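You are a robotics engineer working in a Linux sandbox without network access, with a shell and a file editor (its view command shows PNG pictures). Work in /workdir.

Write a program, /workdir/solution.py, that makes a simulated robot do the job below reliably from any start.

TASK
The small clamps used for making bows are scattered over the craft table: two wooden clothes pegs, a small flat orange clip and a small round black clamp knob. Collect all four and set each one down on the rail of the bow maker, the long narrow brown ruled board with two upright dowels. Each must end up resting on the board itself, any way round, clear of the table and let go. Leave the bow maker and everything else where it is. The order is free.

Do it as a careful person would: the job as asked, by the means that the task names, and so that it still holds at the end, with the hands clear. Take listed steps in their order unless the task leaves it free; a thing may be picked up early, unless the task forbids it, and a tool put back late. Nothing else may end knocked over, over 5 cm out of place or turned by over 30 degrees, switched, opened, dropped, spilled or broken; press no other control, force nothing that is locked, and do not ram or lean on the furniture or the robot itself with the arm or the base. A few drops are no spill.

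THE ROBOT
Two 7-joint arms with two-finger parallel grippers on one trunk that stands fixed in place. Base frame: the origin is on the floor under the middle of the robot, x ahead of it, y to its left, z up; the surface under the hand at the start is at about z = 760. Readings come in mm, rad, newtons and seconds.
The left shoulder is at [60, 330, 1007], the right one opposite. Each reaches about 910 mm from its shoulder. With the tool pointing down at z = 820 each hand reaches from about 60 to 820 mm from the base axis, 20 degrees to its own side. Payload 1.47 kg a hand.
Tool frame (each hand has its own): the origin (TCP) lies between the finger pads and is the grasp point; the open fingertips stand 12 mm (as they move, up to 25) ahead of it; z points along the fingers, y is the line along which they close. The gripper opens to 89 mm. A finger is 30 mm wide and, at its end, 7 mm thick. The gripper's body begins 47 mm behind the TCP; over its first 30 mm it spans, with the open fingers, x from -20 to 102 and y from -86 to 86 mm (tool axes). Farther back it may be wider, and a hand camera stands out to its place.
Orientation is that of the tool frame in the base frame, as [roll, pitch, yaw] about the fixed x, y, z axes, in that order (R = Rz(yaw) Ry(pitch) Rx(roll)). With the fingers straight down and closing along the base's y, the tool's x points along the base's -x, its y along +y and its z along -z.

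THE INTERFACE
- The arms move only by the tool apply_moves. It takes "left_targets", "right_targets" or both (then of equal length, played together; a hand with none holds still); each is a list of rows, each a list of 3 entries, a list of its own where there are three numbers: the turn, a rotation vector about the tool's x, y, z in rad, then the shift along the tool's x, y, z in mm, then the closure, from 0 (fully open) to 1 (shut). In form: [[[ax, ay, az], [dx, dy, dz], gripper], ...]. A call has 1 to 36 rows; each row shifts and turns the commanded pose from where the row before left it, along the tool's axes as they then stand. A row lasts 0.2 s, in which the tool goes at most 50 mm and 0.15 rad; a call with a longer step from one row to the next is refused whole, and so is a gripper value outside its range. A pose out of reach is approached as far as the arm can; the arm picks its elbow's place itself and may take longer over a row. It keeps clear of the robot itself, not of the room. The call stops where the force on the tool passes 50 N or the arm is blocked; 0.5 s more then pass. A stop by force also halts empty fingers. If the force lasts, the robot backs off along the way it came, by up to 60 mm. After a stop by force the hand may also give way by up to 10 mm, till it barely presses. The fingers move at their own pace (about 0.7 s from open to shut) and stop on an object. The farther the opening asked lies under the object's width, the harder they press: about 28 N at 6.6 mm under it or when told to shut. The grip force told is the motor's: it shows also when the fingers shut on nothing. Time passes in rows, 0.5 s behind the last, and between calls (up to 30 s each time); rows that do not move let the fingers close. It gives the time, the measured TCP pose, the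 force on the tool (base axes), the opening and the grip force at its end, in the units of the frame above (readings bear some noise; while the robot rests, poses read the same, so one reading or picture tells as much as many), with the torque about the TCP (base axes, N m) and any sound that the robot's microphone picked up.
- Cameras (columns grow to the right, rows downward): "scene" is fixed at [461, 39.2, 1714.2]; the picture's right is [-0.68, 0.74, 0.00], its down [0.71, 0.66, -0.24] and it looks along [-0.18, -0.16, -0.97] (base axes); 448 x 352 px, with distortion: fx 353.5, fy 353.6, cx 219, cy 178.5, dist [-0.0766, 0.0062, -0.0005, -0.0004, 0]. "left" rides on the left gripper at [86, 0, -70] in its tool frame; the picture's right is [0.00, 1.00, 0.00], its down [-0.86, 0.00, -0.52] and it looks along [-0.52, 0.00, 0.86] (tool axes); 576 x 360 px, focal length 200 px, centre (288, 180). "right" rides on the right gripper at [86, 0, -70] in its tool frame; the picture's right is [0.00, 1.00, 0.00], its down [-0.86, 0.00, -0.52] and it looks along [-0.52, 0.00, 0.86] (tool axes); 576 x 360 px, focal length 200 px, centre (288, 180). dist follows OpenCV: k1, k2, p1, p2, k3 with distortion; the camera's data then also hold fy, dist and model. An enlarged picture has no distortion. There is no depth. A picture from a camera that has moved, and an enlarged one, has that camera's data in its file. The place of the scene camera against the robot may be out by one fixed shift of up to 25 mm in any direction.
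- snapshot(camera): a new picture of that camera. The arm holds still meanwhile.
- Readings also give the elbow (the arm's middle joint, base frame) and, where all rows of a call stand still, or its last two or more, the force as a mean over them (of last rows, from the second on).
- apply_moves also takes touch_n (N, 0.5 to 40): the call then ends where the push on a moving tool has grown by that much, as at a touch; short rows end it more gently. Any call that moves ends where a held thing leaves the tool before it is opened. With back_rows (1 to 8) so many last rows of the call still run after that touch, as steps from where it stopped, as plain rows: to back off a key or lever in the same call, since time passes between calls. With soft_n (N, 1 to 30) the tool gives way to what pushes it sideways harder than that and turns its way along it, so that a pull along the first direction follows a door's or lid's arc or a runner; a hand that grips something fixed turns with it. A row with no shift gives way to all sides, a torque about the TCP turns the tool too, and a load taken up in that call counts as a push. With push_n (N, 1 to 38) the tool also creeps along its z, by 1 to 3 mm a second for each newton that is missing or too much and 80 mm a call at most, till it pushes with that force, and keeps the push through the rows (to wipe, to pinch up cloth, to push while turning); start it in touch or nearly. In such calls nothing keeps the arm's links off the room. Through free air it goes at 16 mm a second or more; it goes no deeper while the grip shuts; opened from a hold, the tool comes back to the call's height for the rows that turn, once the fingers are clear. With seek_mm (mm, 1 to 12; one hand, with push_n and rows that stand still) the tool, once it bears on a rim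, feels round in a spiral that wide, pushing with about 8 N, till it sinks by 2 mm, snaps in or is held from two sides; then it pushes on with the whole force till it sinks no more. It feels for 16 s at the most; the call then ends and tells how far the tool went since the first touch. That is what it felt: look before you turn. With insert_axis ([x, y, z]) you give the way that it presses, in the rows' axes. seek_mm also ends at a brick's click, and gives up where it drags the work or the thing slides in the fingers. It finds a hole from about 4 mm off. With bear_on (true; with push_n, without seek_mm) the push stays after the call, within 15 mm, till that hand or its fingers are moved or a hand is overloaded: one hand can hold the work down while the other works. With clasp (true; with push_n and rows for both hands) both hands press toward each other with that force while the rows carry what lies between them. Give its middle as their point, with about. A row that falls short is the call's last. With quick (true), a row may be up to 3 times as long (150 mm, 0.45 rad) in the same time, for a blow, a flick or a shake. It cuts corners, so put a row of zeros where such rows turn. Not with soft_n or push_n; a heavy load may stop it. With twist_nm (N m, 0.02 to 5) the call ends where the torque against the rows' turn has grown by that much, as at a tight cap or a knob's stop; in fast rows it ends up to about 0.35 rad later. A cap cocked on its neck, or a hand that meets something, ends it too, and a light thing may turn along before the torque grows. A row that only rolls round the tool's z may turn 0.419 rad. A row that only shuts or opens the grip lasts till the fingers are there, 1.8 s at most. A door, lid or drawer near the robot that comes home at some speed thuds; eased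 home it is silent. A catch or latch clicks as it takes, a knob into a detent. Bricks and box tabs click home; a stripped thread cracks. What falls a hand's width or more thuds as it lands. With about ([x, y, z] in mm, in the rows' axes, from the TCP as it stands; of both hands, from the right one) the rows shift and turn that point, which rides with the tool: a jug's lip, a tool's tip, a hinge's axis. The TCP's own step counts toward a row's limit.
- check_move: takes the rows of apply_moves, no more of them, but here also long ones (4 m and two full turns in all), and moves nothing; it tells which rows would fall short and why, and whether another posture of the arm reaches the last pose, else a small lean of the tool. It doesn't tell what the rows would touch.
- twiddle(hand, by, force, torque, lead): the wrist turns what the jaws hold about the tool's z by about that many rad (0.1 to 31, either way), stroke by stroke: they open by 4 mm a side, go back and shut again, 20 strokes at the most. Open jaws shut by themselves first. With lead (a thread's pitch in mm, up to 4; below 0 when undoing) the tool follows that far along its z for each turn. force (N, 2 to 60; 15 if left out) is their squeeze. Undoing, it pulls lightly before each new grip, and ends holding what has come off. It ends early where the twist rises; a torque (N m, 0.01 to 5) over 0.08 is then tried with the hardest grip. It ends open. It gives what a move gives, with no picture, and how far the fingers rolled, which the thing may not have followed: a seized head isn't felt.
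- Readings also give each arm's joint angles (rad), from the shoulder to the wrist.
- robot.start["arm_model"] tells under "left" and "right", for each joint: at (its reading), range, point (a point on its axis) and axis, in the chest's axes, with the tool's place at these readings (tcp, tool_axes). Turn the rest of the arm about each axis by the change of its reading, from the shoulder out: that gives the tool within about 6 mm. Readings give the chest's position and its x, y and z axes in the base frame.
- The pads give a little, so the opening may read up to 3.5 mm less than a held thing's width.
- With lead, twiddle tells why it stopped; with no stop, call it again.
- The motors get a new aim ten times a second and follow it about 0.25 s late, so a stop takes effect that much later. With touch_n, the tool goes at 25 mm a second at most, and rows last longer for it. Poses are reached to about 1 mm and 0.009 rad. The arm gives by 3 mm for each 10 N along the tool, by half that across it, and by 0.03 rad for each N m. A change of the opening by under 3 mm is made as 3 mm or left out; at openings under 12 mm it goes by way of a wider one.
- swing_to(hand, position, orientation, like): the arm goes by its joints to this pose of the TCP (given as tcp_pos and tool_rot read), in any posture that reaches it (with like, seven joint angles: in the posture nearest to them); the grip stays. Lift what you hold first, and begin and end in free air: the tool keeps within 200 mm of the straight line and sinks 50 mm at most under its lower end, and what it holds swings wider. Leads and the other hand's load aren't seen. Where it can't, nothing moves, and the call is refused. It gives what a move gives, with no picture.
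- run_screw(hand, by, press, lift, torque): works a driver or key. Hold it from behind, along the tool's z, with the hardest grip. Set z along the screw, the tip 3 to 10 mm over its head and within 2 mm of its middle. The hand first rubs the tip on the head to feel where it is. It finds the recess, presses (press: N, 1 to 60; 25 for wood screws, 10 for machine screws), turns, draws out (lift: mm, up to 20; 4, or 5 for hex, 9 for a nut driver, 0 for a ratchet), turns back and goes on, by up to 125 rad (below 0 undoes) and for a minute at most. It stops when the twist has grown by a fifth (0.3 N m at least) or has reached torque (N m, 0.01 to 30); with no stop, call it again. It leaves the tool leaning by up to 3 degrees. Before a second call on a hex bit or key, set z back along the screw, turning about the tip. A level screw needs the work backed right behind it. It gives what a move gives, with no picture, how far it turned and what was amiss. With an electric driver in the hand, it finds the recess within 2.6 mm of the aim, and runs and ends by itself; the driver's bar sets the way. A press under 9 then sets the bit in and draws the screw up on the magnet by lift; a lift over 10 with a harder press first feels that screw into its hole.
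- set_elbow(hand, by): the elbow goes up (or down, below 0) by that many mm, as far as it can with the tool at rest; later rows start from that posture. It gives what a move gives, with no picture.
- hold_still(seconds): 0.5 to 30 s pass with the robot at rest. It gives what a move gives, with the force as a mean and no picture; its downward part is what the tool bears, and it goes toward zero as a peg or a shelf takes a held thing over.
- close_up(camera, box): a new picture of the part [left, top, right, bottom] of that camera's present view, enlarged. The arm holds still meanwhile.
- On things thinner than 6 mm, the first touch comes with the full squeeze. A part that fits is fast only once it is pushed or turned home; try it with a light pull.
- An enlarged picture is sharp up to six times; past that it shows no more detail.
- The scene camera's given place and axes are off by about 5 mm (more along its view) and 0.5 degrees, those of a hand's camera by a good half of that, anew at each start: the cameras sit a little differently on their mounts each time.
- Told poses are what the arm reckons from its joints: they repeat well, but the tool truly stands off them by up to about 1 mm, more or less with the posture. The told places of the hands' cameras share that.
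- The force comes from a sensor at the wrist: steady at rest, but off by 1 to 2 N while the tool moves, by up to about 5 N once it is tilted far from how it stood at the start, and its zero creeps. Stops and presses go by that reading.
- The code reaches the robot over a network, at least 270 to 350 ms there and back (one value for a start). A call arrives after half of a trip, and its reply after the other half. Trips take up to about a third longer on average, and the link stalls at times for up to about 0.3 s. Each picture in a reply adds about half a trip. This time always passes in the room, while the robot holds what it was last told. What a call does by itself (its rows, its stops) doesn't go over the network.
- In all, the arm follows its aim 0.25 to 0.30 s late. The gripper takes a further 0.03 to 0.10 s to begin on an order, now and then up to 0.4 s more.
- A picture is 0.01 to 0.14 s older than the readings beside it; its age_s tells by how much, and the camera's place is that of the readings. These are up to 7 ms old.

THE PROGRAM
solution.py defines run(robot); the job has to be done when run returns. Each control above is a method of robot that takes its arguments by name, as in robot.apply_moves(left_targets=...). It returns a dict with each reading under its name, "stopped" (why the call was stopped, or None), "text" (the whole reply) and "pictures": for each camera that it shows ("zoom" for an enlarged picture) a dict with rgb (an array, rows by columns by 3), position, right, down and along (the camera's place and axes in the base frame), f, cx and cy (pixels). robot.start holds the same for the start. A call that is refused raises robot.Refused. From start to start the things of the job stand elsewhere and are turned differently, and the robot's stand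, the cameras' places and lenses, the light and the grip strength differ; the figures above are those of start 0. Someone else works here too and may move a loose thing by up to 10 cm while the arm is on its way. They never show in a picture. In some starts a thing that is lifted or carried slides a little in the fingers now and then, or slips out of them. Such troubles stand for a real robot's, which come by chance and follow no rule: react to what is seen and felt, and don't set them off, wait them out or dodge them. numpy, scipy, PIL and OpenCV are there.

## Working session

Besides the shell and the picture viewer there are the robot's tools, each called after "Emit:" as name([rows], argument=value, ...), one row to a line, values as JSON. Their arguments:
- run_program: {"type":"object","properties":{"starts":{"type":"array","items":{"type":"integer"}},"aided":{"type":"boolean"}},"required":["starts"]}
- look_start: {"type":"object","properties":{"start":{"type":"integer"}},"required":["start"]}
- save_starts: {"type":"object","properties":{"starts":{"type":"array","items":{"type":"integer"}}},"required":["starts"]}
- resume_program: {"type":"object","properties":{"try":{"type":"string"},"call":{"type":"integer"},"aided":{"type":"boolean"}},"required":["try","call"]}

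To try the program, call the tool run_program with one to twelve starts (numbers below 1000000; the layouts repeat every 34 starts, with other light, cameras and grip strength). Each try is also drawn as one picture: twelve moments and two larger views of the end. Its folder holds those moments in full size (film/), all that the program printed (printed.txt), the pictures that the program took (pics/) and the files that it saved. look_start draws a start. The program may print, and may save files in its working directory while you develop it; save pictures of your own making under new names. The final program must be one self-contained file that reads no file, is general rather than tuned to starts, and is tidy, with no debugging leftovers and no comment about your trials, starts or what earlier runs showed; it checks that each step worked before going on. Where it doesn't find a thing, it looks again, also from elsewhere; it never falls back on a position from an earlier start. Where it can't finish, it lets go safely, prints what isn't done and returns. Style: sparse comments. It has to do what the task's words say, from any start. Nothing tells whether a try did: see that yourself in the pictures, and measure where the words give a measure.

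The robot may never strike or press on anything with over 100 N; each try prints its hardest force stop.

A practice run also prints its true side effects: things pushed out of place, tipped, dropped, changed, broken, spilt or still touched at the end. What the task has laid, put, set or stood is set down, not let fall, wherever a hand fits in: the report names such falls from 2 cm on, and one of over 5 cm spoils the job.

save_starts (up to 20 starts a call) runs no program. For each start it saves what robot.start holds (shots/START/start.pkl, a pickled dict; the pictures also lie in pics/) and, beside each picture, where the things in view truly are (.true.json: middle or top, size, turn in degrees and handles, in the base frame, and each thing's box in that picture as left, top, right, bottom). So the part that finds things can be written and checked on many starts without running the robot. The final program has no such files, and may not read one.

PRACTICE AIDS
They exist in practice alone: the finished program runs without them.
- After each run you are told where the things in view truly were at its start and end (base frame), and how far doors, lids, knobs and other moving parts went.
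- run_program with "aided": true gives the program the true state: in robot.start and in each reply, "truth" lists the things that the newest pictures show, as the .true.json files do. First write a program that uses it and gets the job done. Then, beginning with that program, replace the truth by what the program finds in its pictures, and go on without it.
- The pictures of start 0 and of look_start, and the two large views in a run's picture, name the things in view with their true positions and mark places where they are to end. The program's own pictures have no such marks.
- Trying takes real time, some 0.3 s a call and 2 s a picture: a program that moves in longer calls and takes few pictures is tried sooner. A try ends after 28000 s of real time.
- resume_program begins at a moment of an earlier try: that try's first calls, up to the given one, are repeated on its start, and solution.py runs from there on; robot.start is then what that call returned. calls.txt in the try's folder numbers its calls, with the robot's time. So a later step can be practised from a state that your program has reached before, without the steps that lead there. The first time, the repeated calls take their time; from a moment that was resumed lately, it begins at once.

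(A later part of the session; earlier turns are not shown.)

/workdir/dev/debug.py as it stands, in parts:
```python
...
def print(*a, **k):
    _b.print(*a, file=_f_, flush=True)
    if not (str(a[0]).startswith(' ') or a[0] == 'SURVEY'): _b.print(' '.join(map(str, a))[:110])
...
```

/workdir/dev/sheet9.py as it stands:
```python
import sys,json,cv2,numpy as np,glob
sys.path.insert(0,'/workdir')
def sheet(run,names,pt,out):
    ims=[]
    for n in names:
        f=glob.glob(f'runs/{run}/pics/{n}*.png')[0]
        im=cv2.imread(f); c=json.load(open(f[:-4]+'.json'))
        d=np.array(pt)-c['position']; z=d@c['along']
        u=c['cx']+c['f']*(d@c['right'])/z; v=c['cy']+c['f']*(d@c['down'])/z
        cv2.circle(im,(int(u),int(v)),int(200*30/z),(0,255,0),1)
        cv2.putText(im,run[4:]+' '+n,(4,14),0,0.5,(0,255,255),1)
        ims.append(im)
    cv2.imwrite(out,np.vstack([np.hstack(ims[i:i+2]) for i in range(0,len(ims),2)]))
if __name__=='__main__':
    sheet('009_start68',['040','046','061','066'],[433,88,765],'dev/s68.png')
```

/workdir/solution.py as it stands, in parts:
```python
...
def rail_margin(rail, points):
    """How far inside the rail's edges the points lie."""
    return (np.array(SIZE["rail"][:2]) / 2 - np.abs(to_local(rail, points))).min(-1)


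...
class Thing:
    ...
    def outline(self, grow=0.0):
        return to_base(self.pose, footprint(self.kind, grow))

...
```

View /workdir/dev/s6263.png

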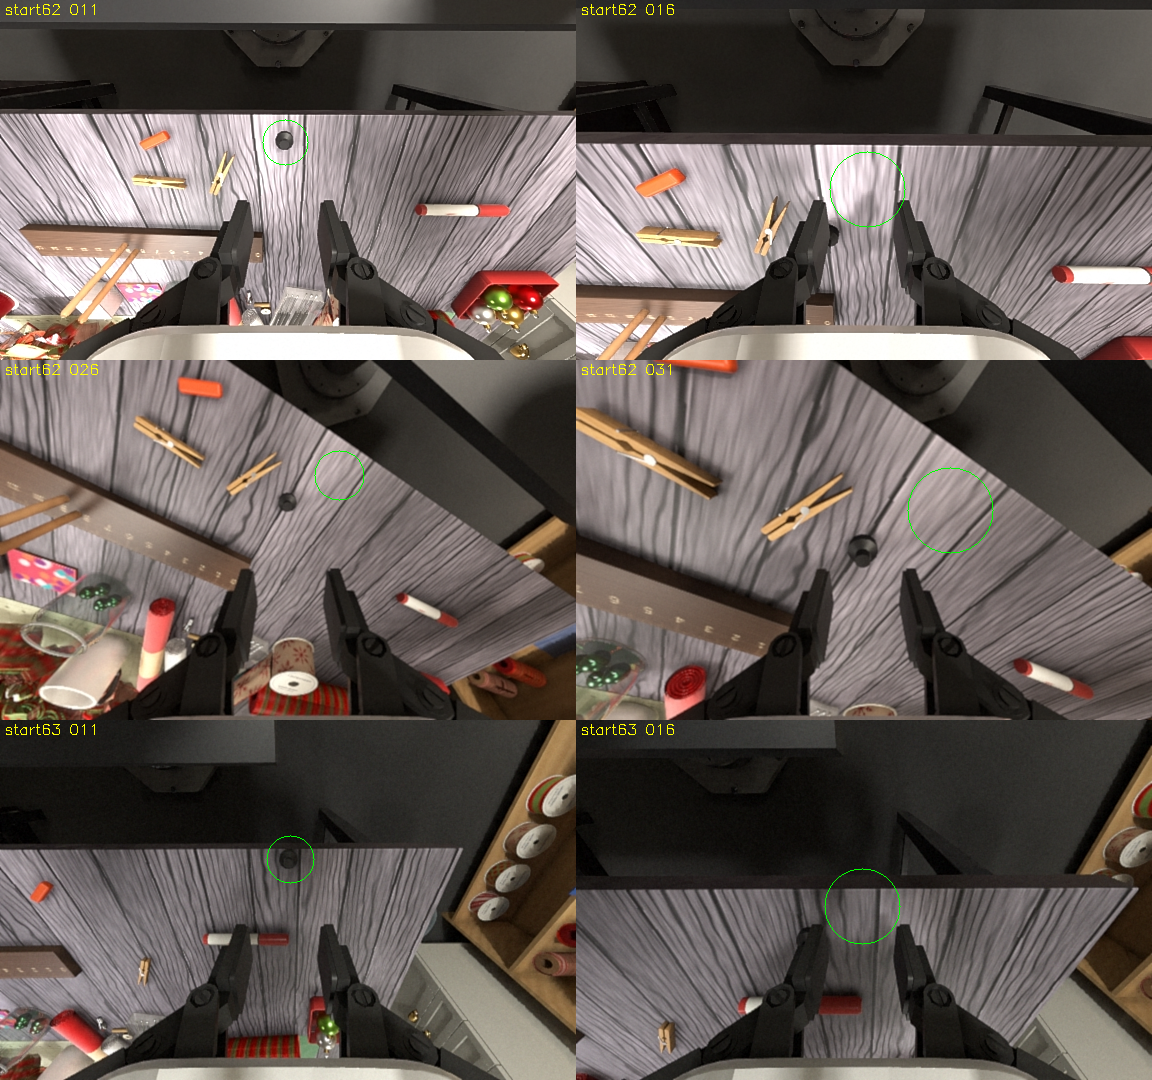

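Emit:
run_program(starts=[69,73,70,71,72,74,75,76,77,78,79,80])

```text
start 69: the program ran to its end; ended at 189 s after 111 calls; force stops 0; side effects: none; picture: runs/010_start69/film.png
truly, at the start (base frame, mm): clothes peg middle [276.0, -225.0, 765.0], turned 48.0 degrees; bow maker middle [482.0, -182.0, 824.0], turned 88.0 degrees; clothes peg middle [329.0, 130.0, 765.0], turned -75.0 degrees; ribbon weight middle [324.0, 27.0, 765.0], turned 104.0 degrees; clamp knob middle [280.0, 197.0, 770.0], turned 136.0 degrees; marker pen middle [400.0, 310.0, 769.0], turned 90.0 degrees; glass jar middle [635.0, -193.0, 807.0], turned 90.0 degrees; snowflake ribbon spool middle [636.0, 171.0, 793.0], turned 90.0 degrees; jingle bell middle [621.0, -196.0, 774.0], turned 128.0 degrees; jingle bell middle [641.0, -215.0, 774.0], turned 170.0 degrees; jingle bell middle [640.0, -176.0, 774.0], turned 88.0 degrees; jingle bell middle [661.0, -194.0, 774.0], turned -150.0 degrees; painted wood ornament middle [643.0, -285.0, 763.0], turned 90.0 degrees; wired end of the snowflake spool middle [725.0, 102.0, 830.0], turned to -0.2 degrees (shut 0.0, open 70.0); box of gift tags middle [643.0, -369.0, 780.0], turned 90.0 degrees; silver light bulb middle [653.0, -49.0, 767.0], turned 178.0 degrees
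truly, at the end (base frame, mm): clothes peg middle [480.0, -288.0, 781.0], turned 109.0 degrees; bow maker middle [482.0, -182.0, 824.0], turned 88.0 degrees; clothes peg middle [484.0, -70.0, 781.0], turned 108.0 degrees; ribbon weight middle [480.0, -355.0, 781.0], turned 88.0 degrees; clamp knob middle [486.0, -7.0, 786.0], turned 135.0 degrees; marker pen middle [400.0, 310.0, 769.0], turned 90.0 degrees; green bauble middle [609.0, 459.0, 790.0], turned 90.0 degrees
truly, parts that move: wired end of the snowflake spool turns from 0 (shut) to 70 (open) degrees: -0.2 at the start, -0.2 to -0.2 on the way, -0.2 at the end; tool case lid turns from 0 (shut) to 110 (open) degrees: -0 at the start, -0 to -0 on the way, -0 at the end; first back candy striped ribbon tail turns from 0 (shut) to 55 (open) degrees: -0 at the start, -0 to -0 on the way, -0 at the end; third back dotted ribbon tail turns from 0 (shut) to 55 (open) degrees: -0 at the start, -0 to -0 on the way, -0 at the end; second back candy striped ribbon tail turns from 0 (shut) to 55 (open) degrees: -0 at the start, -0 to -0 on the way, -0 at the end; second back dotted ribbon tail turns from 0 (shut) to 55 (open) degrees: -0 at the start, -0 to -0 on the way, -0 at the end; jute ruffle turns from 0 (shut) to 35 (open) degrees: -0 at the start, -0 to -0 on the way, -0 at the end
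All four clamps lie on the rail.

start 73: the program ran to its end; ended at 164 s after 105 calls; force stops 0; side effects: none; picture: runs/010_start73/film.png
truly, at the start (base frame, mm): clothes peg middle [257.0, -235.0, 765.0], turned 144.0 degrees; bow maker middle [383.0, 53.0, 824.0], turned 85.0 degrees; clothes peg middle [249.0, 209.0, 765.0], turned -163.0 degrees; ribbon weight middle [316.0, -192.0, 765.0], turned 1.0 degrees; clamp knob middle [258.0, 22.0, 770.0], turned 64.0 degrees; snowflake ribbon spool middle [586.0, 221.0, 793.0], turned 90.0 degrees; wired end of the snowflake spool middle [675.0, 152.0, 830.0], turned to -0.2 degrees (shut 0.0, open 70.0); marker pen middle [350.0, 360.0, 769.0], turned 90.0 degrees; glass jar middle [585.0, -143.0, 807.0], turned 90.0 degrees; tool case lid middle [669.0, 103.0, 787.0], turned to -0.0 degrees (shut 0.0, open 110.0); silver light bulb middle [603.0, 1.0, 767.0], turned 178.0 degrees; jingle bell middle [571.0, -146.0, 774.0], turned 128.0 degrees; clear tool case middle [665.0, 102.0, 773.0], turned 166.0 degrees; rope offcut middle [638.0, 27.0, 764.0], turned 92.0 degrees; embossing stylus middle [667.0, 133.0, 769.0], turned 166.0 degrees; embossing stylus middle [664.0, 122.0, 769.0], turned 166.0 degrees
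truly, at the end (base frame, mm): clothes peg middle [391.0, 160.0, 781.0], turned 105.0 degrees; bow maker middle [383.0, 53.0, 824.0], turned 85.0 degrees; clothes peg middle [375.0, -64.0, 781.0], turned -115.0 degrees; ribbon weight middle [367.0, -119.0, 781.0], turned 85.0 degrees; clamp knob middle [397.0, 224.0, 786.0], turned 58.0 degrees; marker pen middle [350.0, 360.0, 769.0], turned 90.0 degrees; box of gift tags middle [593.0, -319.0, 780.0], turned 90.0 degrees; green bauble middle [559.0, 509.0, 790.0], turned 90.0 degrees; snowflake ribbon spool middle [586.0, 221.0, 793.0], turned 90.0 degrees; painted wood ornament middle [593.0, -235.0, 763.0], turned 90.0 degrees; third back dotted ribbon tail middle [688.0, -387.0, 839.0], turned to -0.0 degrees (shut 0.0, open 55.0); red bauble middle [559.0, 569.0, 790.0], turned 90.0 degrees; first back candy striped ribbon tail middle [671.0, -418.0, 822.0], turned to -0.0 degrees (shut 0.0, open 55.0); glass jar middle [585.0, -143.0, 807.0], turned 90.0 degrees
truly, parts that move: wired end of the snowflake spool turns from 0 (shut) to 70 (open) degrees: -0.2 at the start, -0.2 to -0.2 on the way, -0.2 at the end; tool case lid turns from 0 (shut) to 110 (open) degrees: -0 at the start, -0 to -0 on the way, -0 at the end; third back dotted ribbon tail turns from 0 (shut) to 55 (open) degrees: -0 at the start, -0 to -0 on the way, -0 at the end; first back candy striped ribbon tail turns from 0 (shut) to 55 (open) degrees: -0 at the start, -0 to -0 on the way, -0 at the end
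All four clamps lie on the rail.

start 70: the program ran to its end; ended at 217 s after 127 calls; force stops 0; side effects: none; picture: runs/010_start70/film.png
truly, at the start (base frame, mm): clothes peg middle [465.0, -354.0, 765.0], turned -169.0 degrees; bow maker middle [456.0, -43.0, 824.0], turned 100.0 degrees; clothes peg middle [346.0, 212.0, 765.0], turned -170.0 degrees; ribbon weight middle [306.0, -59.0, 765.0], turned -167.0 degrees; clamp knob middle [417.0, 232.0, 770.0], turned -161.0 degrees; glass jar middle [585.0, -193.0, 807.0], turned 90.0 degrees; jingle bell middle [571.0, -196.0, 774.0], turned 128.0 degrees; jingle bell middle [590.0, -176.0, 774.0], turned 88.0 degrees; jingle bell middle [591.0, -215.0, 774.0], turned 170.0 degrees; jingle bell middle [611.0, -194.0, 774.0], turned -150.0 degrees; painted wood ornament middle [593.0, -285.0, 763.0], turned 90.0 degrees; marker pen middle [350.0, 310.0, 769.0], turned 90.0 degrees; snowflake ribbon spool middle [586.0, 171.0, 793.0], turned 90.0 degrees; silver light bulb middle [603.0, -49.0, 767.0], turned 178.0 degrees; box of gift tags middle [593.0, -369.0, 780.0], turned 90.0 degrees; rope offcut middle [638.0, -23.0, 764.0], turned 92.0 degrees
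truly, at the end (base frame, mm): clothes peg middle [474.0, -146.0, 781.0], turned 121.0 degrees; bow maker middle [456.0, -43.0, 824.0], turned 100.0 degrees; clothes peg middle [438.0, 60.0, 781.0], turned 110.0 degrees; ribbon weight middle [484.0, -214.0, 781.0], turned -80.0 degrees; clamp knob middle [425.0, 136.0, 786.0], turned -70.0 degrees; marker pen middle [350.0, 310.0, 769.0], turned 90.0 degrees; green bauble middle [559.0, 459.0, 790.0], turned 90.0 degrees; box of gift tags middle [593.0, -369.0, 780.0], turned 90.0 degrees; red bauble middle [559.0, 519.0, 790.0], turned 90.0 degrees; glass jar middle [585.0, -193.0, 807.0], turned 90.0 degrees; painted wood ornament middle [593.0, -285.0, 763.0], turned 90.0 degrees; jingle bell middle [571.0, -196.0, 774.0], turned 128.0 degrees; snowflake ribbon spool middle [586.0, 171.0, 793.0], turned 90.0 degrees; jingle bell middle [591.0, -215.0, 774.0], turned 170.0 degrees; grey bauble middle [619.0, 459.0, 790.0], turned 90.0 degrees; red bauble tray middle [580.0, 490.0, 775.0], turned 90.0 degrees
truly, parts that move: wired end of the snowflake spool turns from 0 (shut) to 70 (open) degrees: -0.2 at the start, -0.2 to -0.2 on the way, -0.2 at the end; tool case lid turns from 0 (shut) to 110 (open) degrees: -0 at the start, -0 to -0 on the way, -0 at the end; third back dotted ribbon tail turns from 0 (shut) to 55 (open) degrees: -0 at the start, -0 to -0 on the way, -0 at the end; first back candy striped ribbon tail turns from 0 (shut) to 55 (open) degrees: -0 at the start, -0 to -0 on the way, -0 at the end; second back candy striped ribbon tail turns from 0 (shut) to 55 (open) degrees: -0 at the start, -0 to -0 on the way, -0 at the end; jute ruffle turns from 0 (shut) to 35 (open) degrees: -0 at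 the start, -0 to -0 on the way, -0 at the end; jute ruffle turns from 0 (shut) to 35 (open) degrees: -0 at the start, -0 to -0 on the way, -0 at the end; jute ruffle turns from 0 (shut) to 35 (open) degrees: -0 at the start, -0 to -0 on the way, -0 at the end
Looking again: the peg slipped out
All four clamps lie on the rail.

start 71: the program ran to its end; ended at 167 s after 103 calls; force stops 0; side effects: none; picture: runs/010_start71/film.png
truly, at the start (base frame, mm): clothes peg middle [345.0, -324.0, 765.0], turned -125.0 degrees; bow maker middle [450.0, 50.0, 824.0], turned 90.0 degrees; clothes peg middle [255.0, 182.0, 765.0], turned 28.0 degrees; ribbon weight middle [238.0, -116.0, 765.0], turned 41.0 degrees; clamp knob middle [335.0, 210.0, 770.0], turned 25.0 degrees; glass jar middle [585.0, -93.0, 807.0], turned 90.0 degrees; jingle bell middle [571.0, -96.0, 774.0], turned 128.0 degrees; box of gift tags middle [593.0, -269.0, 780.0], turned 90.0 degrees; jingle bell middle [591.0, -115.0, 774.0], turned 170.0 degrees; painted wood ornament middle [593.0, -185.0, 763.0], turned 90.0 degrees; snowflake ribbon spool middle [586.0, 271.0, 793.0], turned 90.0 degrees; jingle bell middle [590.0, -76.0, 774.0], turned 88.0 degrees; jingle bell middle [611.0, -94.0, 774.0], turned -150.0 degrees; wired end of the snowflake spool middle [675.0, 202.0, 830.0], turned to -0.2 degrees (shut 0.0, open 70.0); third back dotted ribbon tail middle [687.0, -337.0, 839.0], turned to -0.0 degrees (shut 0.0, open 55.0); marker pen middle [350.0, 410.0, 769.0], turned 90.0 degrees
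truly, at the end (base frame, mm): clothes peg middle [449.0, 158.0, 781.0], turned -70.0 degrees; bow maker middle [450.0, 50.0, 824.0], turned 90.0 degrees; clothes peg middle [448.0, -62.0, 781.0], turned 71.0 degrees; ribbon weight middle [449.0, -120.0, 781.0], turned 91.0 degrees; clamp knob middle [451.0, 225.0, 786.0], turned 25.0 degrees; marker pen middle [350.0, 410.0, 769.0], turned 90.0 degrees; snowflake ribbon spool middle [586.0, 271.0, 793.0], turned 90.0 degrees; box of gift tags middle [593.0, -269.0, 780.0], turned 90.0 degrees; green bauble middle [559.0, 559.0, 790.0], turned 90.0 degrees; first back candy striped ribbon tail middle [671.0, -368.0, 822.0], turned to -0.0 degrees (shut 0.0, open 55.0); third back dotted ribbon tail middle [687.0, -337.0, 839.0], turned to -0.0 degrees (shut 0.0, open 55.0)
truly, parts that move: wired end of the snowflake spool turns from 0 (shut) to 70 (open) degrees: -0.2 at the start, -0.2 to -0.2 on the way, -0.2 at the end; third back dotted ribbon tail turns from 0 (shut) to 55 (open) degrees: -0 at the start, -0 to -0 on the way, -0 at the end; tool case lid turns from 0 (shut) to 110 (open) degrees: -0 at the start, -0 to -0 on the way, -0 at the end; first back candy striped ribbon tail turns from 0 (shut) to 55 (open) degrees: -0 at the start, -0 to -0 on the way, -0 at the end; second back candy striped ribbon tail turns from 0 (shut) to 55 (open) degrees: -0 at the start, -0 to -0 on the way, -0 at the end; second back dotted ribbon tail turns from 0 (shut) to 55 (open) degrees: -0 at the start, -0 to -0 on the way, -0 at the end
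All four clamps lie on the rail.

start 72: the program ran to its end; ended at 208 s after 117 calls; force stops 0; side effects: none; picture: runs/010_start72/film.png
truly, at the start (base frame, mm): clothes peg middle [328.0, -185.0, 765.0], turned 56.0 degrees; bow maker middle [450.0, -50.0, 824.0], turned 90.0 degrees; clothes peg middle [269.0, 40.0, 765.0], turned 74.0 degrees; ribbon weight middle [387.0, 120.0, 765.0], turned 29.0 degrees; clamp knob middle [279.0, 362.0, 770.0], turned -47.0 degrees; glass jar middle [585.0, -193.0, 807.0], turned 90.0 degrees; marker pen middle [350.0, 310.0, 769.0], turned 90.0 degrees; jingle bell middle [571.0, -196.0, 774.0], turned 128.0 degrees; jingle bell middle [590.0, -176.0, 774.0], turned 88.0 degrees; jingle bell middle [591.0, -215.0, 774.0], turned 170.0 degrees; snowflake ribbon spool middle [586.0, 171.0, 793.0], turned 90.0 degrees; jingle bell middle [611.0, -194.0, 774.0], turned -150.0 degrees; silver light bulb middle [603.0, -49.0, 767.0], turned 178.0 degrees; painted wood ornament middle [593.0, -285.0, 763.0], turned 90.0 degrees; wired end of the snowflake spool middle [675.0, 102.0, 830.0], turned to -0.2 degrees (shut 0.0, open 70.0); rope offcut middle [638.0, -23.0, 764.0], turned 92.0 degrees
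truly, at the end (base frame, mm): clothes peg middle [448.0, -89.0, 781.0], turned -69.0 degrees; bow maker middle [450.0, -50.0, 824.0], turned 90.0 degrees; clothes peg middle [448.0, -160.0, 781.0], turned 110.0 degrees; ribbon weight middle [448.0, 124.0, 781.0], turned -90.0 degrees; clamp knob middle [450.0, 68.0, 786.0], turned -66.0 degrees; marker pen middle [350.0, 310.0, 769.0], turned 90.0 degrees; green bauble middle [559.0, 459.0, 790.0], turned 90.0 degrees; box of gift tags middle [593.0, -369.0, 780.0], turned 90.0 degrees; red bauble middle [559.0, 519.0, 790.0], turned 90.0 degrees; glass jar middle [585.0, -193.0, 807.0], turned 90.0 degrees; painted wood ornament middle [593.0, -285.0, 763.0], turned 90.0 degrees; jingle bell middle [571.0, -196.0, 774.0], turned 128.0 degrees; snowflake ribbon spool middle [586.0, 171.0, 793.0], turned 90.0 degrees; grey bauble middle [619.0, 459.0, 790.0], turned 90.0 degrees; jingle bell middle [591.0, -215.0, 774.0], turned 170.0 degrees; red bauble tray middle [580.0, 490.0, 775.0], turned 90.0 degrees
truly, parts that move: wired end of the snowflake spool turns from 0 (shut) to 70 (open) degrees: -0.2 at the start, -0.2 to -0.2 on the way, -0.2 at the end; tool case lid turns from 0 (shut) to 110 (open) degrees: -0 at the start, -0 to -0 on the way, -0 at the end
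Looking again: the clip does not look right from close by
All four clamps lie on the rail.

start 74: the program ran to its end; ended at 164 s after 103 calls; force stops 0; side effects: none; picture: runs/010_start74/film.png
truly, at the start (base frame, mm): clothes peg middle [487.0, -321.0, 765.0], turned -73.0 degrees; bow maker middle [500.0, 50.0, 824.0], turned 90.0 degrees; clothes peg middle [327.0, 59.0, 765.0], turned 170.0 degrees; ribbon weight middle [402.0, -1.0, 765.0], turned -139.0 degrees; clamp knob middle [278.0, 416.0, 770.0], turned 71.0 degrees; snowflake ribbon spool middle [636.0, 271.0, 793.0], turned 90.0 degrees; marker pen middle [400.0, 410.0, 769.0], turned 90.0 degrees; wired end of the snowflake spool middle [725.0, 202.0, 830.0], turned to -0.2 degrees (shut 0.0, open 70.0); tool case lid middle [719.0, 153.0, 787.0], turned to -0.0 degrees (shut 0.0, open 110.0); silver light bulb middle [653.0, 51.0, 767.0], turned 178.0 degrees; clear tool case middle [715.0, 152.0, 773.0], turned 166.0 degrees; rope offcut middle [688.0, 77.0, 764.0], turned 92.0 degrees; embossing stylus middle [717.0, 183.0, 769.0], turned 166.0 degrees; embossing stylus middle [714.0, 172.0, 769.0], turned 166.0 degrees; embossing stylus middle [711.0, 160.0, 769.0], turned 166.0 degrees; star wood slice middle [714.0, 85.0, 764.0], turned 90.0 degrees
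truly, at the end (base frame, mm): clothes peg middle [499.0, -57.0, 781.0], turned -69.0 degrees; bow maker middle [500.0, 50.0, 824.0], turned 90.0 degrees; clothes peg middle [500.0, 162.0, 781.0], turned -120.0 degrees; ribbon weight middle [501.0, -122.0, 781.0], turned -89.0 degrees; clamp knob middle [500.0, 225.0, 786.0], turned 71.0 degrees; marker pen middle [400.0, 410.0, 769.0], turned 90.0 degrees; snowflake ribbon spool middle [636.0, 271.0, 793.0], turned 90.0 degrees
truly, parts that move: wired end of the snowflake spool turns from 0 (shut) to 70 (open) degrees: -0.2 at the start, -0.2 to -0.2 on the way, -0.2 at the end; tool case lid turns from 0 (shut) to 110 (open) degrees: -0 at the start, -0 to -0 on the way, -0 at the end; second back candy striped ribbon tail turns from 0 (shut) to 55 (open) degrees: -0 at the start, -0 to -0 on the way, -0 at the end; first back candy striped ribbon tail turns from 0 (shut) to 55 (open) degrees: -0 at the start, -0 to -0 on the way, -0 at the end; third back dotted ribbon tail turns from 0 (shut) to 55 (open) degrees: -0 at the start, -0 to -0 on the way, -0 at the end; second back dotted ribbon tail turns from 0 (shut) to 55 (open) degrees: -0 at the start, -0 to -0 on the way, -0 at the end; mesh curl turns from 0 (shut) to 35 (open) degrees: -0 at the start, -0 to -0 on the way, -0 at the end; jute ruffle turns from 0 (shut) to 35 (open) degrees: -0 at the start, -0 to -0 on the way, -0 at the end
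All four clamps lie on the rail.

start 75: the program ran to its end; ended at 181 s after 102 calls; force stops 0; side effects: none; picture: runs/010_start75/film.png
truly, at the start (base frame, mm): clothes peg middle [361.0, -247.0, 765.0], turned 36.0 degrees; bow maker middle [470.0, -103.0, 824.0], turned 88.0 degrees; clothes peg middle [394.0, 32.0, 765.0], turned -93.0 degrees; ribbon weight middle [277.0, -206.0, 765.0], turned 71.0 degrees; clamp knob middle [258.0, 165.0, 770.0], turned -22.0 degrees; glass jar middle [585.0, -193.0, 807.0], turned 90.0 degrees; jingle bell middle [571.0, -196.0, 774.0], turned 128.0 degrees; jingle bell middle [591.0, -215.0, 774.0], turned 170.0 degrees; jingle bell middle [590.0, -176.0, 774.0], turned 88.0 degrees; jingle bell middle [611.0, -194.0, 774.0], turned -150.0 degrees; painted wood ornament middle [593.0, -285.0, 763.0], turned 90.0 degrees; box of gift tags middle [593.0, -369.0, 780.0], turned 90.0 degrees; snowflake ribbon spool middle [586.0, 171.0, 793.0], turned 90.0 degrees; silver light bulb middle [603.0, -49.0, 767.0], turned 178.0 degrees; wired end of the snowflake spool middle [675.0, 102.0, 830.0], turned to -0.2 degrees (shut 0.0, open 70.0); third back dotted ribbon tail middle [688.0, -437.0, 839.0], turned to -0.0 degrees (shut 0.0, open 55.0)
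truly, at the end (base frame, mm): clothes peg middle [463.0, -212.0, 781.0], turned 108.0 degrees; bow maker middle [470.0, -103.0, 824.0], turned 88.0 degrees; clothes peg middle [475.0, 8.0, 781.0], turned 108.0 degrees; ribbon weight middle [468.0, -273.0, 781.0], turned 88.0 degrees; clamp knob middle [485.0, 78.0, 786.0], turned 36.0 degrees; marker pen middle [350.0, 310.0, 769.0], turned 90.0 degrees; green bauble middle [559.0, 459.0, 790.0], turned 90.0 degrees; box of gift tags middle [593.0, -369.0, 780.0], turned 90.0 degrees; red bauble middle [559.0, 519.0, 790.0], turned 90.0 degrees; glass jar middle [585.0, -193.0, 807.0], turned 90.0 degrees; painted wood ornament middle [593.0, -285.0, 763.0], turned 90.0 degrees; jingle bell middle [571.0, -196.0, 774.0], turned 128.0 degrees; snowflake ribbon spool middle [586.0, 171.0, 793.0], turned 90.0 degrees; grey bauble middle [619.0, 459.0, 790.0], turned 90.0 degrees; red bauble tray middle [580.0, 490.0, 775.0], turned 90.0 degrees; jingle bell middle [591.0, -215.0, 774.0], turned 170.0 degrees
truly, parts that move: wired end of the snowflake spool turns from 0 (shut) to 70 (open) degrees: -0.2 at the start, -0.2 to -0.2 on the way, -0.2 at the end; third back dotted ribbon tail turns from 0 (shut) to 55 (open) degrees: -0 at the start, -0 to -0 on the way, -0 at the end; second back candy striped ribbon tail turns from 0 (shut) to 55 (open) degrees: -0 at the start, -0 to -0 on the way, -0 at the end; jute ruffle turns from 0 (shut) to 35 (open) degrees: -0 at the start, -0 to -0 on the way, -0 at the end; jute ruffle turns from 0 (shut) to 35 (open) degrees: -0 at the start, -0 to -0 on the way, -0 at the end; jute ruffle turns from 0 (shut) to 35 (open) degrees: -0 at the start, -0 to -0 on the way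, -0 at the end; first back candy striped ribbon tail turns from 0 (shut) to 55 (open) degrees: -0 at the start, -0 to -0 on the way, -0 at the end; tool case lid turns from 0 (shut) to 110 (open) degrees: -0 at the start, -0 to -0 on the way, -0 at the end
All four clamps lie on the rail.

start 76: the program ran to its end; ended at 231 s after 134 calls; force stops 0; side effects: none; picture: runs/010_start76/film.png
truly, at the start (base frame, mm): clothes peg middle [243.0, -30.0, 765.0], turned -19.0 degrees; bow maker middle [443.0, -139.0, 824.0], turned 94.0 degrees; clothes peg middle [338.0, -168.0, 765.0], turned -120.0 degrees; ribbon weight middle [239.0, 42.0, 765.0], turned 31.0 degrees; clamp knob middle [219.0, 262.0, 770.0], turned 58.0 degrees; snowflake ribbon spool middle [586.0, 171.0, 793.0], turned 90.0 degrees; marker pen middle [350.0, 310.0, 769.0], turned 90.0 degrees; wired end of the snowflake spool middle [675.0, 102.0, 830.0], turned to -0.2 degrees (shut 0.0, open 70.0); glass jar middle [585.0, -193.0, 807.0], turned 90.0 degrees; tool case lid middle [669.0, 53.0, 787.0], turned to -0.0 degrees (shut 0.0, open 110.0); silver light bulb middle [603.0, -49.0, 767.0], turned 178.0 degrees; jingle bell middle [571.0, -196.0, 774.0], turned 128.0 degrees; clear tool case middle [665.0, 52.0, 773.0], turned 166.0 degrees
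truly, at the end (base frame, mm): clothes peg middle [432.0, -24.0, 781.0], turned -66.0 degrees; bow maker middle [443.0, -139.0, 824.0], turned 94.0 degrees; clothes peg middle [446.0, -248.0, 781.0], turned -66.0 degrees; ribbon weight middle [431.0, 35.0, 781.0], turned 94.0 degrees; clamp knob middle [452.0, -316.0, 786.0], turned 63.0 degrees; marker pen middle [350.0, 310.0, 769.0], turned 90.0 degrees; green bauble middle [559.0, 459.0, 790.0], turned 90.0 degrees; box of gift tags middle [593.0, -369.0, 780.0], turned 90.0 degrees; red bauble middle [559.0, 519.0, 790.0], turned 90.0 degrees; glass jar middle [585.0, -193.0, 807.0], turned 90.0 degrees; painted wood ornament middle [593.0, -285.0, 763.0], turned 90.0 degrees; jingle bell middle [571.0, -196.0, 774.0], turned 128.0 degrees; jingle bell middle [591.0, -215.0, 774.0], turned 170.0 degrees; snowflake ribbon spool middle [586.0, 171.0, 793.0], turned 90.0 degrees; grey bauble middle [619.0, 459.0, 790.0], turned 90.0 degrees; red bauble tray middle [580.0, 490.0, 775.0], turned 90.0 degrees
truly, parts that move: wired end of the snowflake spool turns from 0 (shut) to 70 (open) degrees: -0.2 at the start, -0.2 to -0.2 on the way, -0.2 at the end; tool case lid turns from 0 (shut) to 110 (open) degrees: -0 at the start, -0 to -0 on the way, -0 at the end; second back candy striped ribbon tail turns from 0 (shut) to 55 (open) degrees: -0 at the start, -0 to -0 on the way, -0 at the end; third back dotted ribbon tail turns from 0 (shut) to 55 (open) degrees: -0 at the start, -0 to -0 on the way, -0 at the end; jute ruffle turns from 0 (shut) to 35 (open) degrees: -0 at the start, -0 to -0 on the way, -0 at the end; first back candy striped ribbon tail turns from 0 (shut) to 55 (open) degrees: -0 at the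 start, -0 to -0 on the way, -0 at the end
Looking again: the clip slipped out
Looking again: the fingers met something over the knob
All four clamps lie on the rail.

start 77: the program ran to its end; ended at 174 s after 104 calls; force stops 0; side effects: none; picture: runs/010_start77/film.png
truly, at the start (base frame, mm): clothes peg middle [272.0, -91.0, 765.0], turned -38.0 degrees; bow maker middle [441.0, 20.0, 824.0], turned 91.0 degrees; clothes peg middle [351.0, 133.0, 765.0], turned 165.0 degrees; ribbon weight middle [288.0, 174.0, 765.0], turned -69.0 degrees; clamp knob middle [277.0, 108.0, 770.0], turned 113.0 degrees; snowflake ribbon spool middle [586.0, 271.0, 793.0], turned 90.0 degrees; glass jar middle [585.0, -94.0, 807.0], turned 90.0 degrees; jingle bell middle [571.0, -96.0, 774.0], turned 128.0 degrees; marker pen middle [350.0, 410.0, 769.0], turned 90.0 degrees; wired end of the snowflake spool middle [675.0, 201.0, 830.0], turned to -0.2 degrees (shut 0.0, open 70.0); jingle bell middle [590.0, -76.0, 774.0], turned 88.0 degrees; jingle bell middle [590.0, -115.0, 774.0], turned 170.0 degrees; jingle bell middle [611.0, -94.0, 774.0], turned -150.0 degrees; painted wood ornament middle [593.0, -185.0, 763.0], turned 90.0 degrees; tool case lid middle [669.0, 153.0, 787.0], turned to -0.0 degrees (shut 0.0, open 110.0); silver light bulb middle [603.0, 51.0, 767.0], turned 178.0 degrees
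truly, at the end (base frame, mm): clothes peg middle [437.0, 124.0, 781.0], turned -69.0 degrees; bow maker middle [441.0, 20.0, 824.0], turned 91.0 degrees; clothes peg middle [445.0, -88.0, 781.0], turned -109.0 degrees; ribbon weight middle [448.0, -155.0, 781.0], turned -89.0 degrees; clamp knob middle [440.0, 190.0, 786.0], turned 116.0 degrees; marker pen middle [350.0, 410.0, 769.0], turned 90.0 degrees; snowflake ribbon spool middle [586.0, 271.0, 793.0], turned 90.0 degrees; box of gift tags middle [593.0, -270.0, 780.0], turned 90.0 degrees; green bauble middle [559.0, 559.0, 790.0], turned 90.0 degrees; first back candy striped ribbon tail middle [671.0, -368.0, 822.0], turned to -0.0 degrees (shut 0.0, open 55.0); third back dotted ribbon tail middle [687.0, -338.0, 839.0], turned to -0.0 degrees (shut 0.0, open 55.0)
truly, parts that move: wired end of the snowflake spool turns from 0 (shut) to 70 (open) degrees: -0.2 at the start, -0.2 to -0.2 on the way, -0.2 at the end; tool case lid turns from 0 (shut) to 110 (open) degrees: -0 at the start, -0 to -0 on the way, -0 at the end; first back candy striped ribbon tail turns from 0 (shut) to 55 (open) degrees: -0 at the start, -0 to -0 on the way, -0 at the end; third back dotted ribbon tail turns from 0 (shut) to 55 (open) degrees: -0 at the start, -0 to -0 on the way, -0 at the end; second back candy striped ribbon tail turns from 0 (shut) to 55 (open) degrees: -0 at the start, -0 to -0 on the way, -0 at the end; jute ruffle turns from 0 (shut) to 35 (open) degrees: -0 at the start, -0 to -0 on the way, -0 at the end
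All four clamps lie on the rail.

start 78: the program ran to its end; ended at 189 s after 111 calls; force stops 0; side effects: none; picture: runs/010_start78/film.png
truly, at the start (base frame, mm): clothes peg middle [355.0, -163.0, 765.0], turned -34.0 degrees; bow maker middle [498.0, 37.0, 824.0], turned -89.0 degrees; clothes peg middle [336.0, 86.0, 765.0], turned 47.0 degrees; ribbon weight middle [312.0, -108.0, 765.0], turned 129.0 degrees; clamp knob middle [375.0, 408.0, 770.0], turned -20.0 degrees; marker pen middle [400.0, 310.0, 769.0], turned 90.0 degrees; snowflake ribbon spool middle [636.0, 171.0, 793.0], turned 90.0 degrees; green bauble middle [609.0, 459.0, 790.0], turned 90.0 degrees; glass jar middle [635.0, -193.0, 807.0], turned 90.0 degrees; wired end of the snowflake spool middle [725.0, 102.0, 830.0], turned to -0.2 degrees (shut 0.0, open 70.0); jingle bell middle [621.0, -196.0, 774.0], turned 128.0 degrees; red mesh roll middle [743.0, 272.0, 801.0], turned 96.0 degrees; jingle bell middle [640.0, -176.0, 774.0], turned 88.0 degrees; grey bauble middle [669.0, 459.0, 790.0], turned 90.0 degrees; red bauble middle [609.0, 519.0, 790.0], turned 90.0 degrees; jingle bell middle [641.0, -215.0, 774.0], turned 170.0 degrees
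truly, at the end (base frame, mm): clothes peg middle [502.0, -72.0, 781.0], turned 71.0 degrees; bow maker middle [498.0, 37.0, 824.0], turned -89.0 degrees; clothes peg middle [497.0, 142.0, 781.0], turned 71.0 degrees; ribbon weight middle [500.0, -137.0, 781.0], turned -89.0 degrees; clamp knob middle [498.0, 210.0, 786.0], turned -25.0 degrees; marker pen middle [400.0, 310.0, 769.0], turned 90.0 degrees; green bauble middle [609.0, 459.0, 790.0], turned 90.0 degrees
truly, parts that move: wired end of the snowflake spool turns from 0 (shut) to 70 (open) degrees: -0.2 at the start, -0.2 to -0.2 on the way, -0.2 at the end; tool case lid turns from 0 (shut) to 110 (open) degrees: -0 at the start, -0 to -0 on the way, -0 at the end
All four clamps lie on the rail.

start 79: the program ran to its end; ended at 161 s after 102 calls; force stops 0; side effects: none; picture: runs/010_start79/film.png
truly, at the start (base frame, mm): clothes peg middle [400.0, -166.0, 765.0], turned 112.0 degrees; bow maker middle [500.0, -50.0, 824.0], turned 90.0 degrees; clothes peg middle [303.0, -173.0, 765.0], turned -103.0 degrees; ribbon weight middle [276.0, -53.0, 765.0], turned 89.0 degrees; clamp knob middle [451.0, 333.0, 770.0], turned -84.0 degrees; marker pen middle [400.0, 310.0, 769.0], turned 90.0 degrees; snowflake ribbon spool middle [636.0, 171.0, 793.0], turned 90.0 degrees; wired end of the snowflake spool middle [725.0, 102.0, 830.0], turned to -0.2 degrees (shut 0.0, open 70.0); glass jar middle [635.0, -193.0, 807.0], turned 90.0 degrees; jingle bell middle [621.0, -196.0, 774.0], turned 128.0 degrees; tool case lid middle [719.0, 53.0, 787.0], turned to -0.0 degrees (shut 0.0, open 110.0); red mesh roll middle [743.0, 272.0, 801.0], turned 96.0 degrees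; jingle bell middle [640.0, -176.0, 774.0], turned 88.0 degrees; jingle bell middle [641.0, -215.0, 774.0], turned 170.0 degrees; clear tool case middle [715.0, 52.0, 773.0], turned 166.0 degrees; silver light bulb middle [653.0, -49.0, 767.0], turned 178.0 degrees
truly, at the end (base frame, mm): clothes peg middle [494.0, 57.0, 781.0], turned 111.0 degrees; bow maker middle [500.0, -50.0, 824.0], turned 90.0 degrees; clothes peg middle [500.0, -157.0, 781.0], turned -70.0 degrees; ribbon weight middle [500.0, -229.0, 781.0], turned 90.0 degrees; clamp knob middle [502.0, 124.0, 786.0], turned -74.0 degrees; marker pen middle [400.0, 310.0, 769.0], turned 90.0 degrees; green bauble middle [609.0, 459.0, 790.0], turned 90.0 degrees
truly, parts that move: wired end of the snowflake spool turns from 0 (shut) to 70 (open) degrees: -0.2 at the start, -0.2 to -0.2 on the way, -0.2 at the end; tool case lid turns from 0 (shut) to 110 (open) degrees: -0 at the start, -0 to -0 on the way, -0 at the end; second back candy striped ribbon tail turns from 0 (shut) to 55 (open) degrees: -0 at the start, -0 to -0 on the way, -0 at the end; third back dotted ribbon tail turns from 0 (shut) to 55 (open) degrees: -0 at the start, -0 to -0 on the way, -0 at the end
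All four clamps lie on the rail.

start 80: the program ran to its end; ended at 173 s after 111 calls; force stops 0; side effects: none; picture: runs/010_start80/film.png
truly, at the start (base frame, mm): clothes peg middle [344.0, -261.0, 765.0], turned -11.0 degrees; bow maker middle [459.0, -61.0, 824.0], turned -92.0 degrees; clothes peg middle [355.0, 117.0, 765.0], turned 173.0 degrees; ribbon weight middle [278.0, -43.0, 765.0], turned -56.0 degrees; clamp knob middle [443.0, 262.0, 770.0], turned 7.0 degrees; marker pen middle [400.0, 360.0, 769.0], turned 90.0 degrees; glass jar middle [635.0, -144.0, 807.0], turned 90.0 degrees; snowflake ribbon spool middle [636.0, 221.0, 793.0], turned 90.0 degrees; jingle bell middle [621.0, -146.0, 774.0], turned 128.0 degrees; jingle bell middle [640.0, -126.0, 774.0], turned 88.0 degrees; jingle bell middle [640.0, -165.0, 774.0], turned 170.0 degrees
truly, at the end (base frame, mm): clothes peg middle [453.0, -167.0, 781.0], turned 67.0 degrees; bow maker middle [459.0, -61.0, 824.0], turned -92.0 degrees; clothes peg middle [461.0, 46.0, 781.0], turned -112.0 degrees; ribbon weight middle [450.0, -233.0, 781.0], turned -92.0 degrees; clamp knob middle [465.0, 116.0, 786.0], turned 7.0 degrees; marker pen middle [400.0, 360.0, 769.0], turned 90.0 degrees
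truly, parts that move: wired end of the snowflake spool turns from 0 (shut) to 70 (open) degrees: -0.2 at the start, -0.2 to -0.2 on the way, -0.2 at the end; tool case lid turns from 0 (shut) to 110 (open) degrees: -0 at the start, -0 to -0 on the way, -0 at the end; third back dotted ribbon tail turns from 0 (shut) to 55 (open) degrees: -0 at the start, -0 to -0 on the way, -0 at the end; second back candy striped ribbon tail turns from 0 (shut) to 55 (open) degrees: -0 at the start, -0 to -0 on the way, -0 at the end; first back candy striped ribbon tail turns from 0 (shut) to 55 (open) degrees: -0 at the start, -0 to -0 on the way, -0 at the end
All four clamps lie on the rail.
```

```bash
cd /workdir && python3 - <<'E'
import sys; sys.path.insert(0,'/workdir')
from solution import *
D={69:((482,-182,88),(480,-288,109),(484,-70,108),(480,-355,88),(486,-7,0)),
73:((383,53,85),(391,160,105),(375,-64,-115),(367,-119,85),(397,224,0)),
70:((456,-43,100),(474,-146,121),(438,60,110),(484,-214,-80),(425,136,0)),
71:((450,50,90),(449,158,-70),(448,-62,71),(449,-120,91),(451,225,0)),
72:((450,-50,90),(448,-89,-69),(448,-160,110),(448,124,-90),(450,68,0)),
74:((500,50,90),(499,-57,-69),(500,162,-120),(501,-122,-89),(500,225,0)),
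75:((470,-103,88),(463,-212,108),(475,8,108),(468,-273,88),(485,78,0)),
76:((443,-139,94),(432,-24,-66),(446,-248,-66),(431,35,94),(452,-316,0)),
77:((441,20,91),(437,124,-69),(445,-88,-109),(448,-155,-89),(440,190,0)),
78:((498,37,-89),(502,-72,71),(497,142,71),(500,-137,-89),(498,210,0)),
79:((500,-50,90),(494,57,111),(500,-157,-70),(500,-229,90),(502,124,0)),
80:((459,-61,-92),(453,-167,67),(461,46,-112),(450,-233,-92),(465,116,0))}
for s,v in D.items():
    r=np.array([v[0][0],v[0][1],np.radians(v[0][2])])
    T=[Thing(k,np.array([p[0],p[1],np.radians(p[2]+(90 if k=='clip' else 0))])) for k,p in zip(('peg','peg','clip','knob'),v[1:])]
    gap=min(np.linalg.norm(a.outline()[:,None]-c.outline()[None],axis=2).min() for i,a in enumerate(T) for c in T[:i])
    print(s,[(t.kind,round(rail_margin(r,t.outline()).min())) for t in T],'gap',round(gap))
E
for s in 76 72; do ls runs/010_start$s/pics/*.png | xargs -n1 basename | sed 's/.png//' | tr '\n' ' '; echo; done; cmp solution.py runs/010_start76/solution.py && cmp solution.py runs/009_start57/solution.py && echo identical
```

```text
69 [('peg', 12), ('peg', 13), ('clip', 9), ('knob', 13)] gap 16
73 [('peg', 13), ('peg', 12), ('clip', 12), ('knob', 17)] gap 14
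70 [('peg', 14), ('peg', 20), ('clip', 11), ('knob', 6)] gap 27
71 [('peg', 14), ('peg', 13), ('clip', 12), ('knob', 13)] gap 16
72 [('peg', 12), ('peg', 13), ('clip', 11), ('knob', 21)] gap 12
74 [('peg', 13), ('peg', 9), ('clip', 12), ('knob', 13)] gap 19
75 [('peg', 11), ('peg', 13), ('clip', 9), ('knob', 7)] gap 19
76 [('peg', 12), ('peg', 10), ('clip', 13), ('knob', 11)] gap 17
77 [('peg', 12), ('peg', 12), ('clip', 9), ('knob', 18)] gap 20
78 [('peg', 12), ('peg', 14), ('clip', 12), ('knob', 15)] gap 20
79 [('peg', 8), ('peg', 15), ('clip', 13), ('knob', 14)] gap 23
80 [('peg', 12), ('peg', 13), ('clip', 10), ('knob', 11)] gap 22
000_left 000_right 000_scene 006_left 007_right 011_left 016_left 029_left 030_right 034_left 039_left 046_left 047_right 051_right 057_right 067_right 073_right 077_left 078_right 082_right 087_right 095_right 103_right 107_left 108_right 111_right 116_right 124_right 131_right 135_left 136_right 139_right 144_right 153_right 158_right 162_left 163_right 
000_left 000_right 000_scene 006_left 007_right 011_left 016_left 021_left 022_right 026_left 031_left 040_left 047_left 051_left 052_right 056_left 061_left 072_left 079_left 083_left 084_right 088_right 093_right 102_right 108_right 112_left 113_right 116_right 121_right 132_right 137_right 141_left 142_right 
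identical
```

View /workdir/runs/010_start76/film.png

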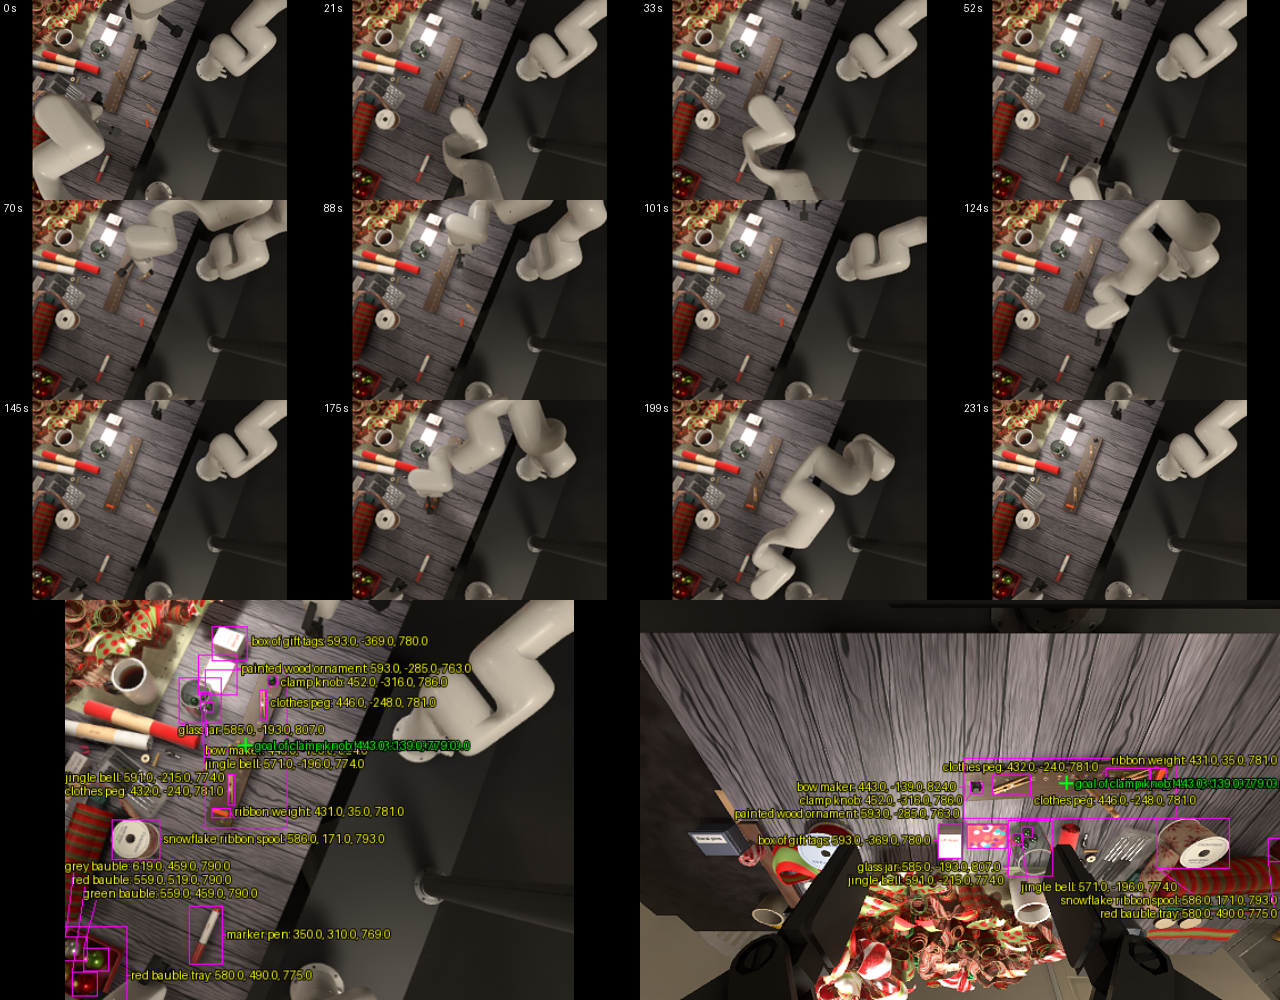

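```bash
cd /workdir && python3 - <<'E'
import sys; sys.path.insert(0,'dev')
from sheet9 import *
sheet('010_start76',['034','039','139','144'],[219,262,770],'dev/a.png')
sheet('010_start72',['011','016'],[387,120,765],'dev/b.png')
cv2.imwrite('dev/s7672.png',np.vstack([cv2.imread('dev/a.png'),cv2.imread('dev/b.png')]))
E
```

```text
(no output)
```

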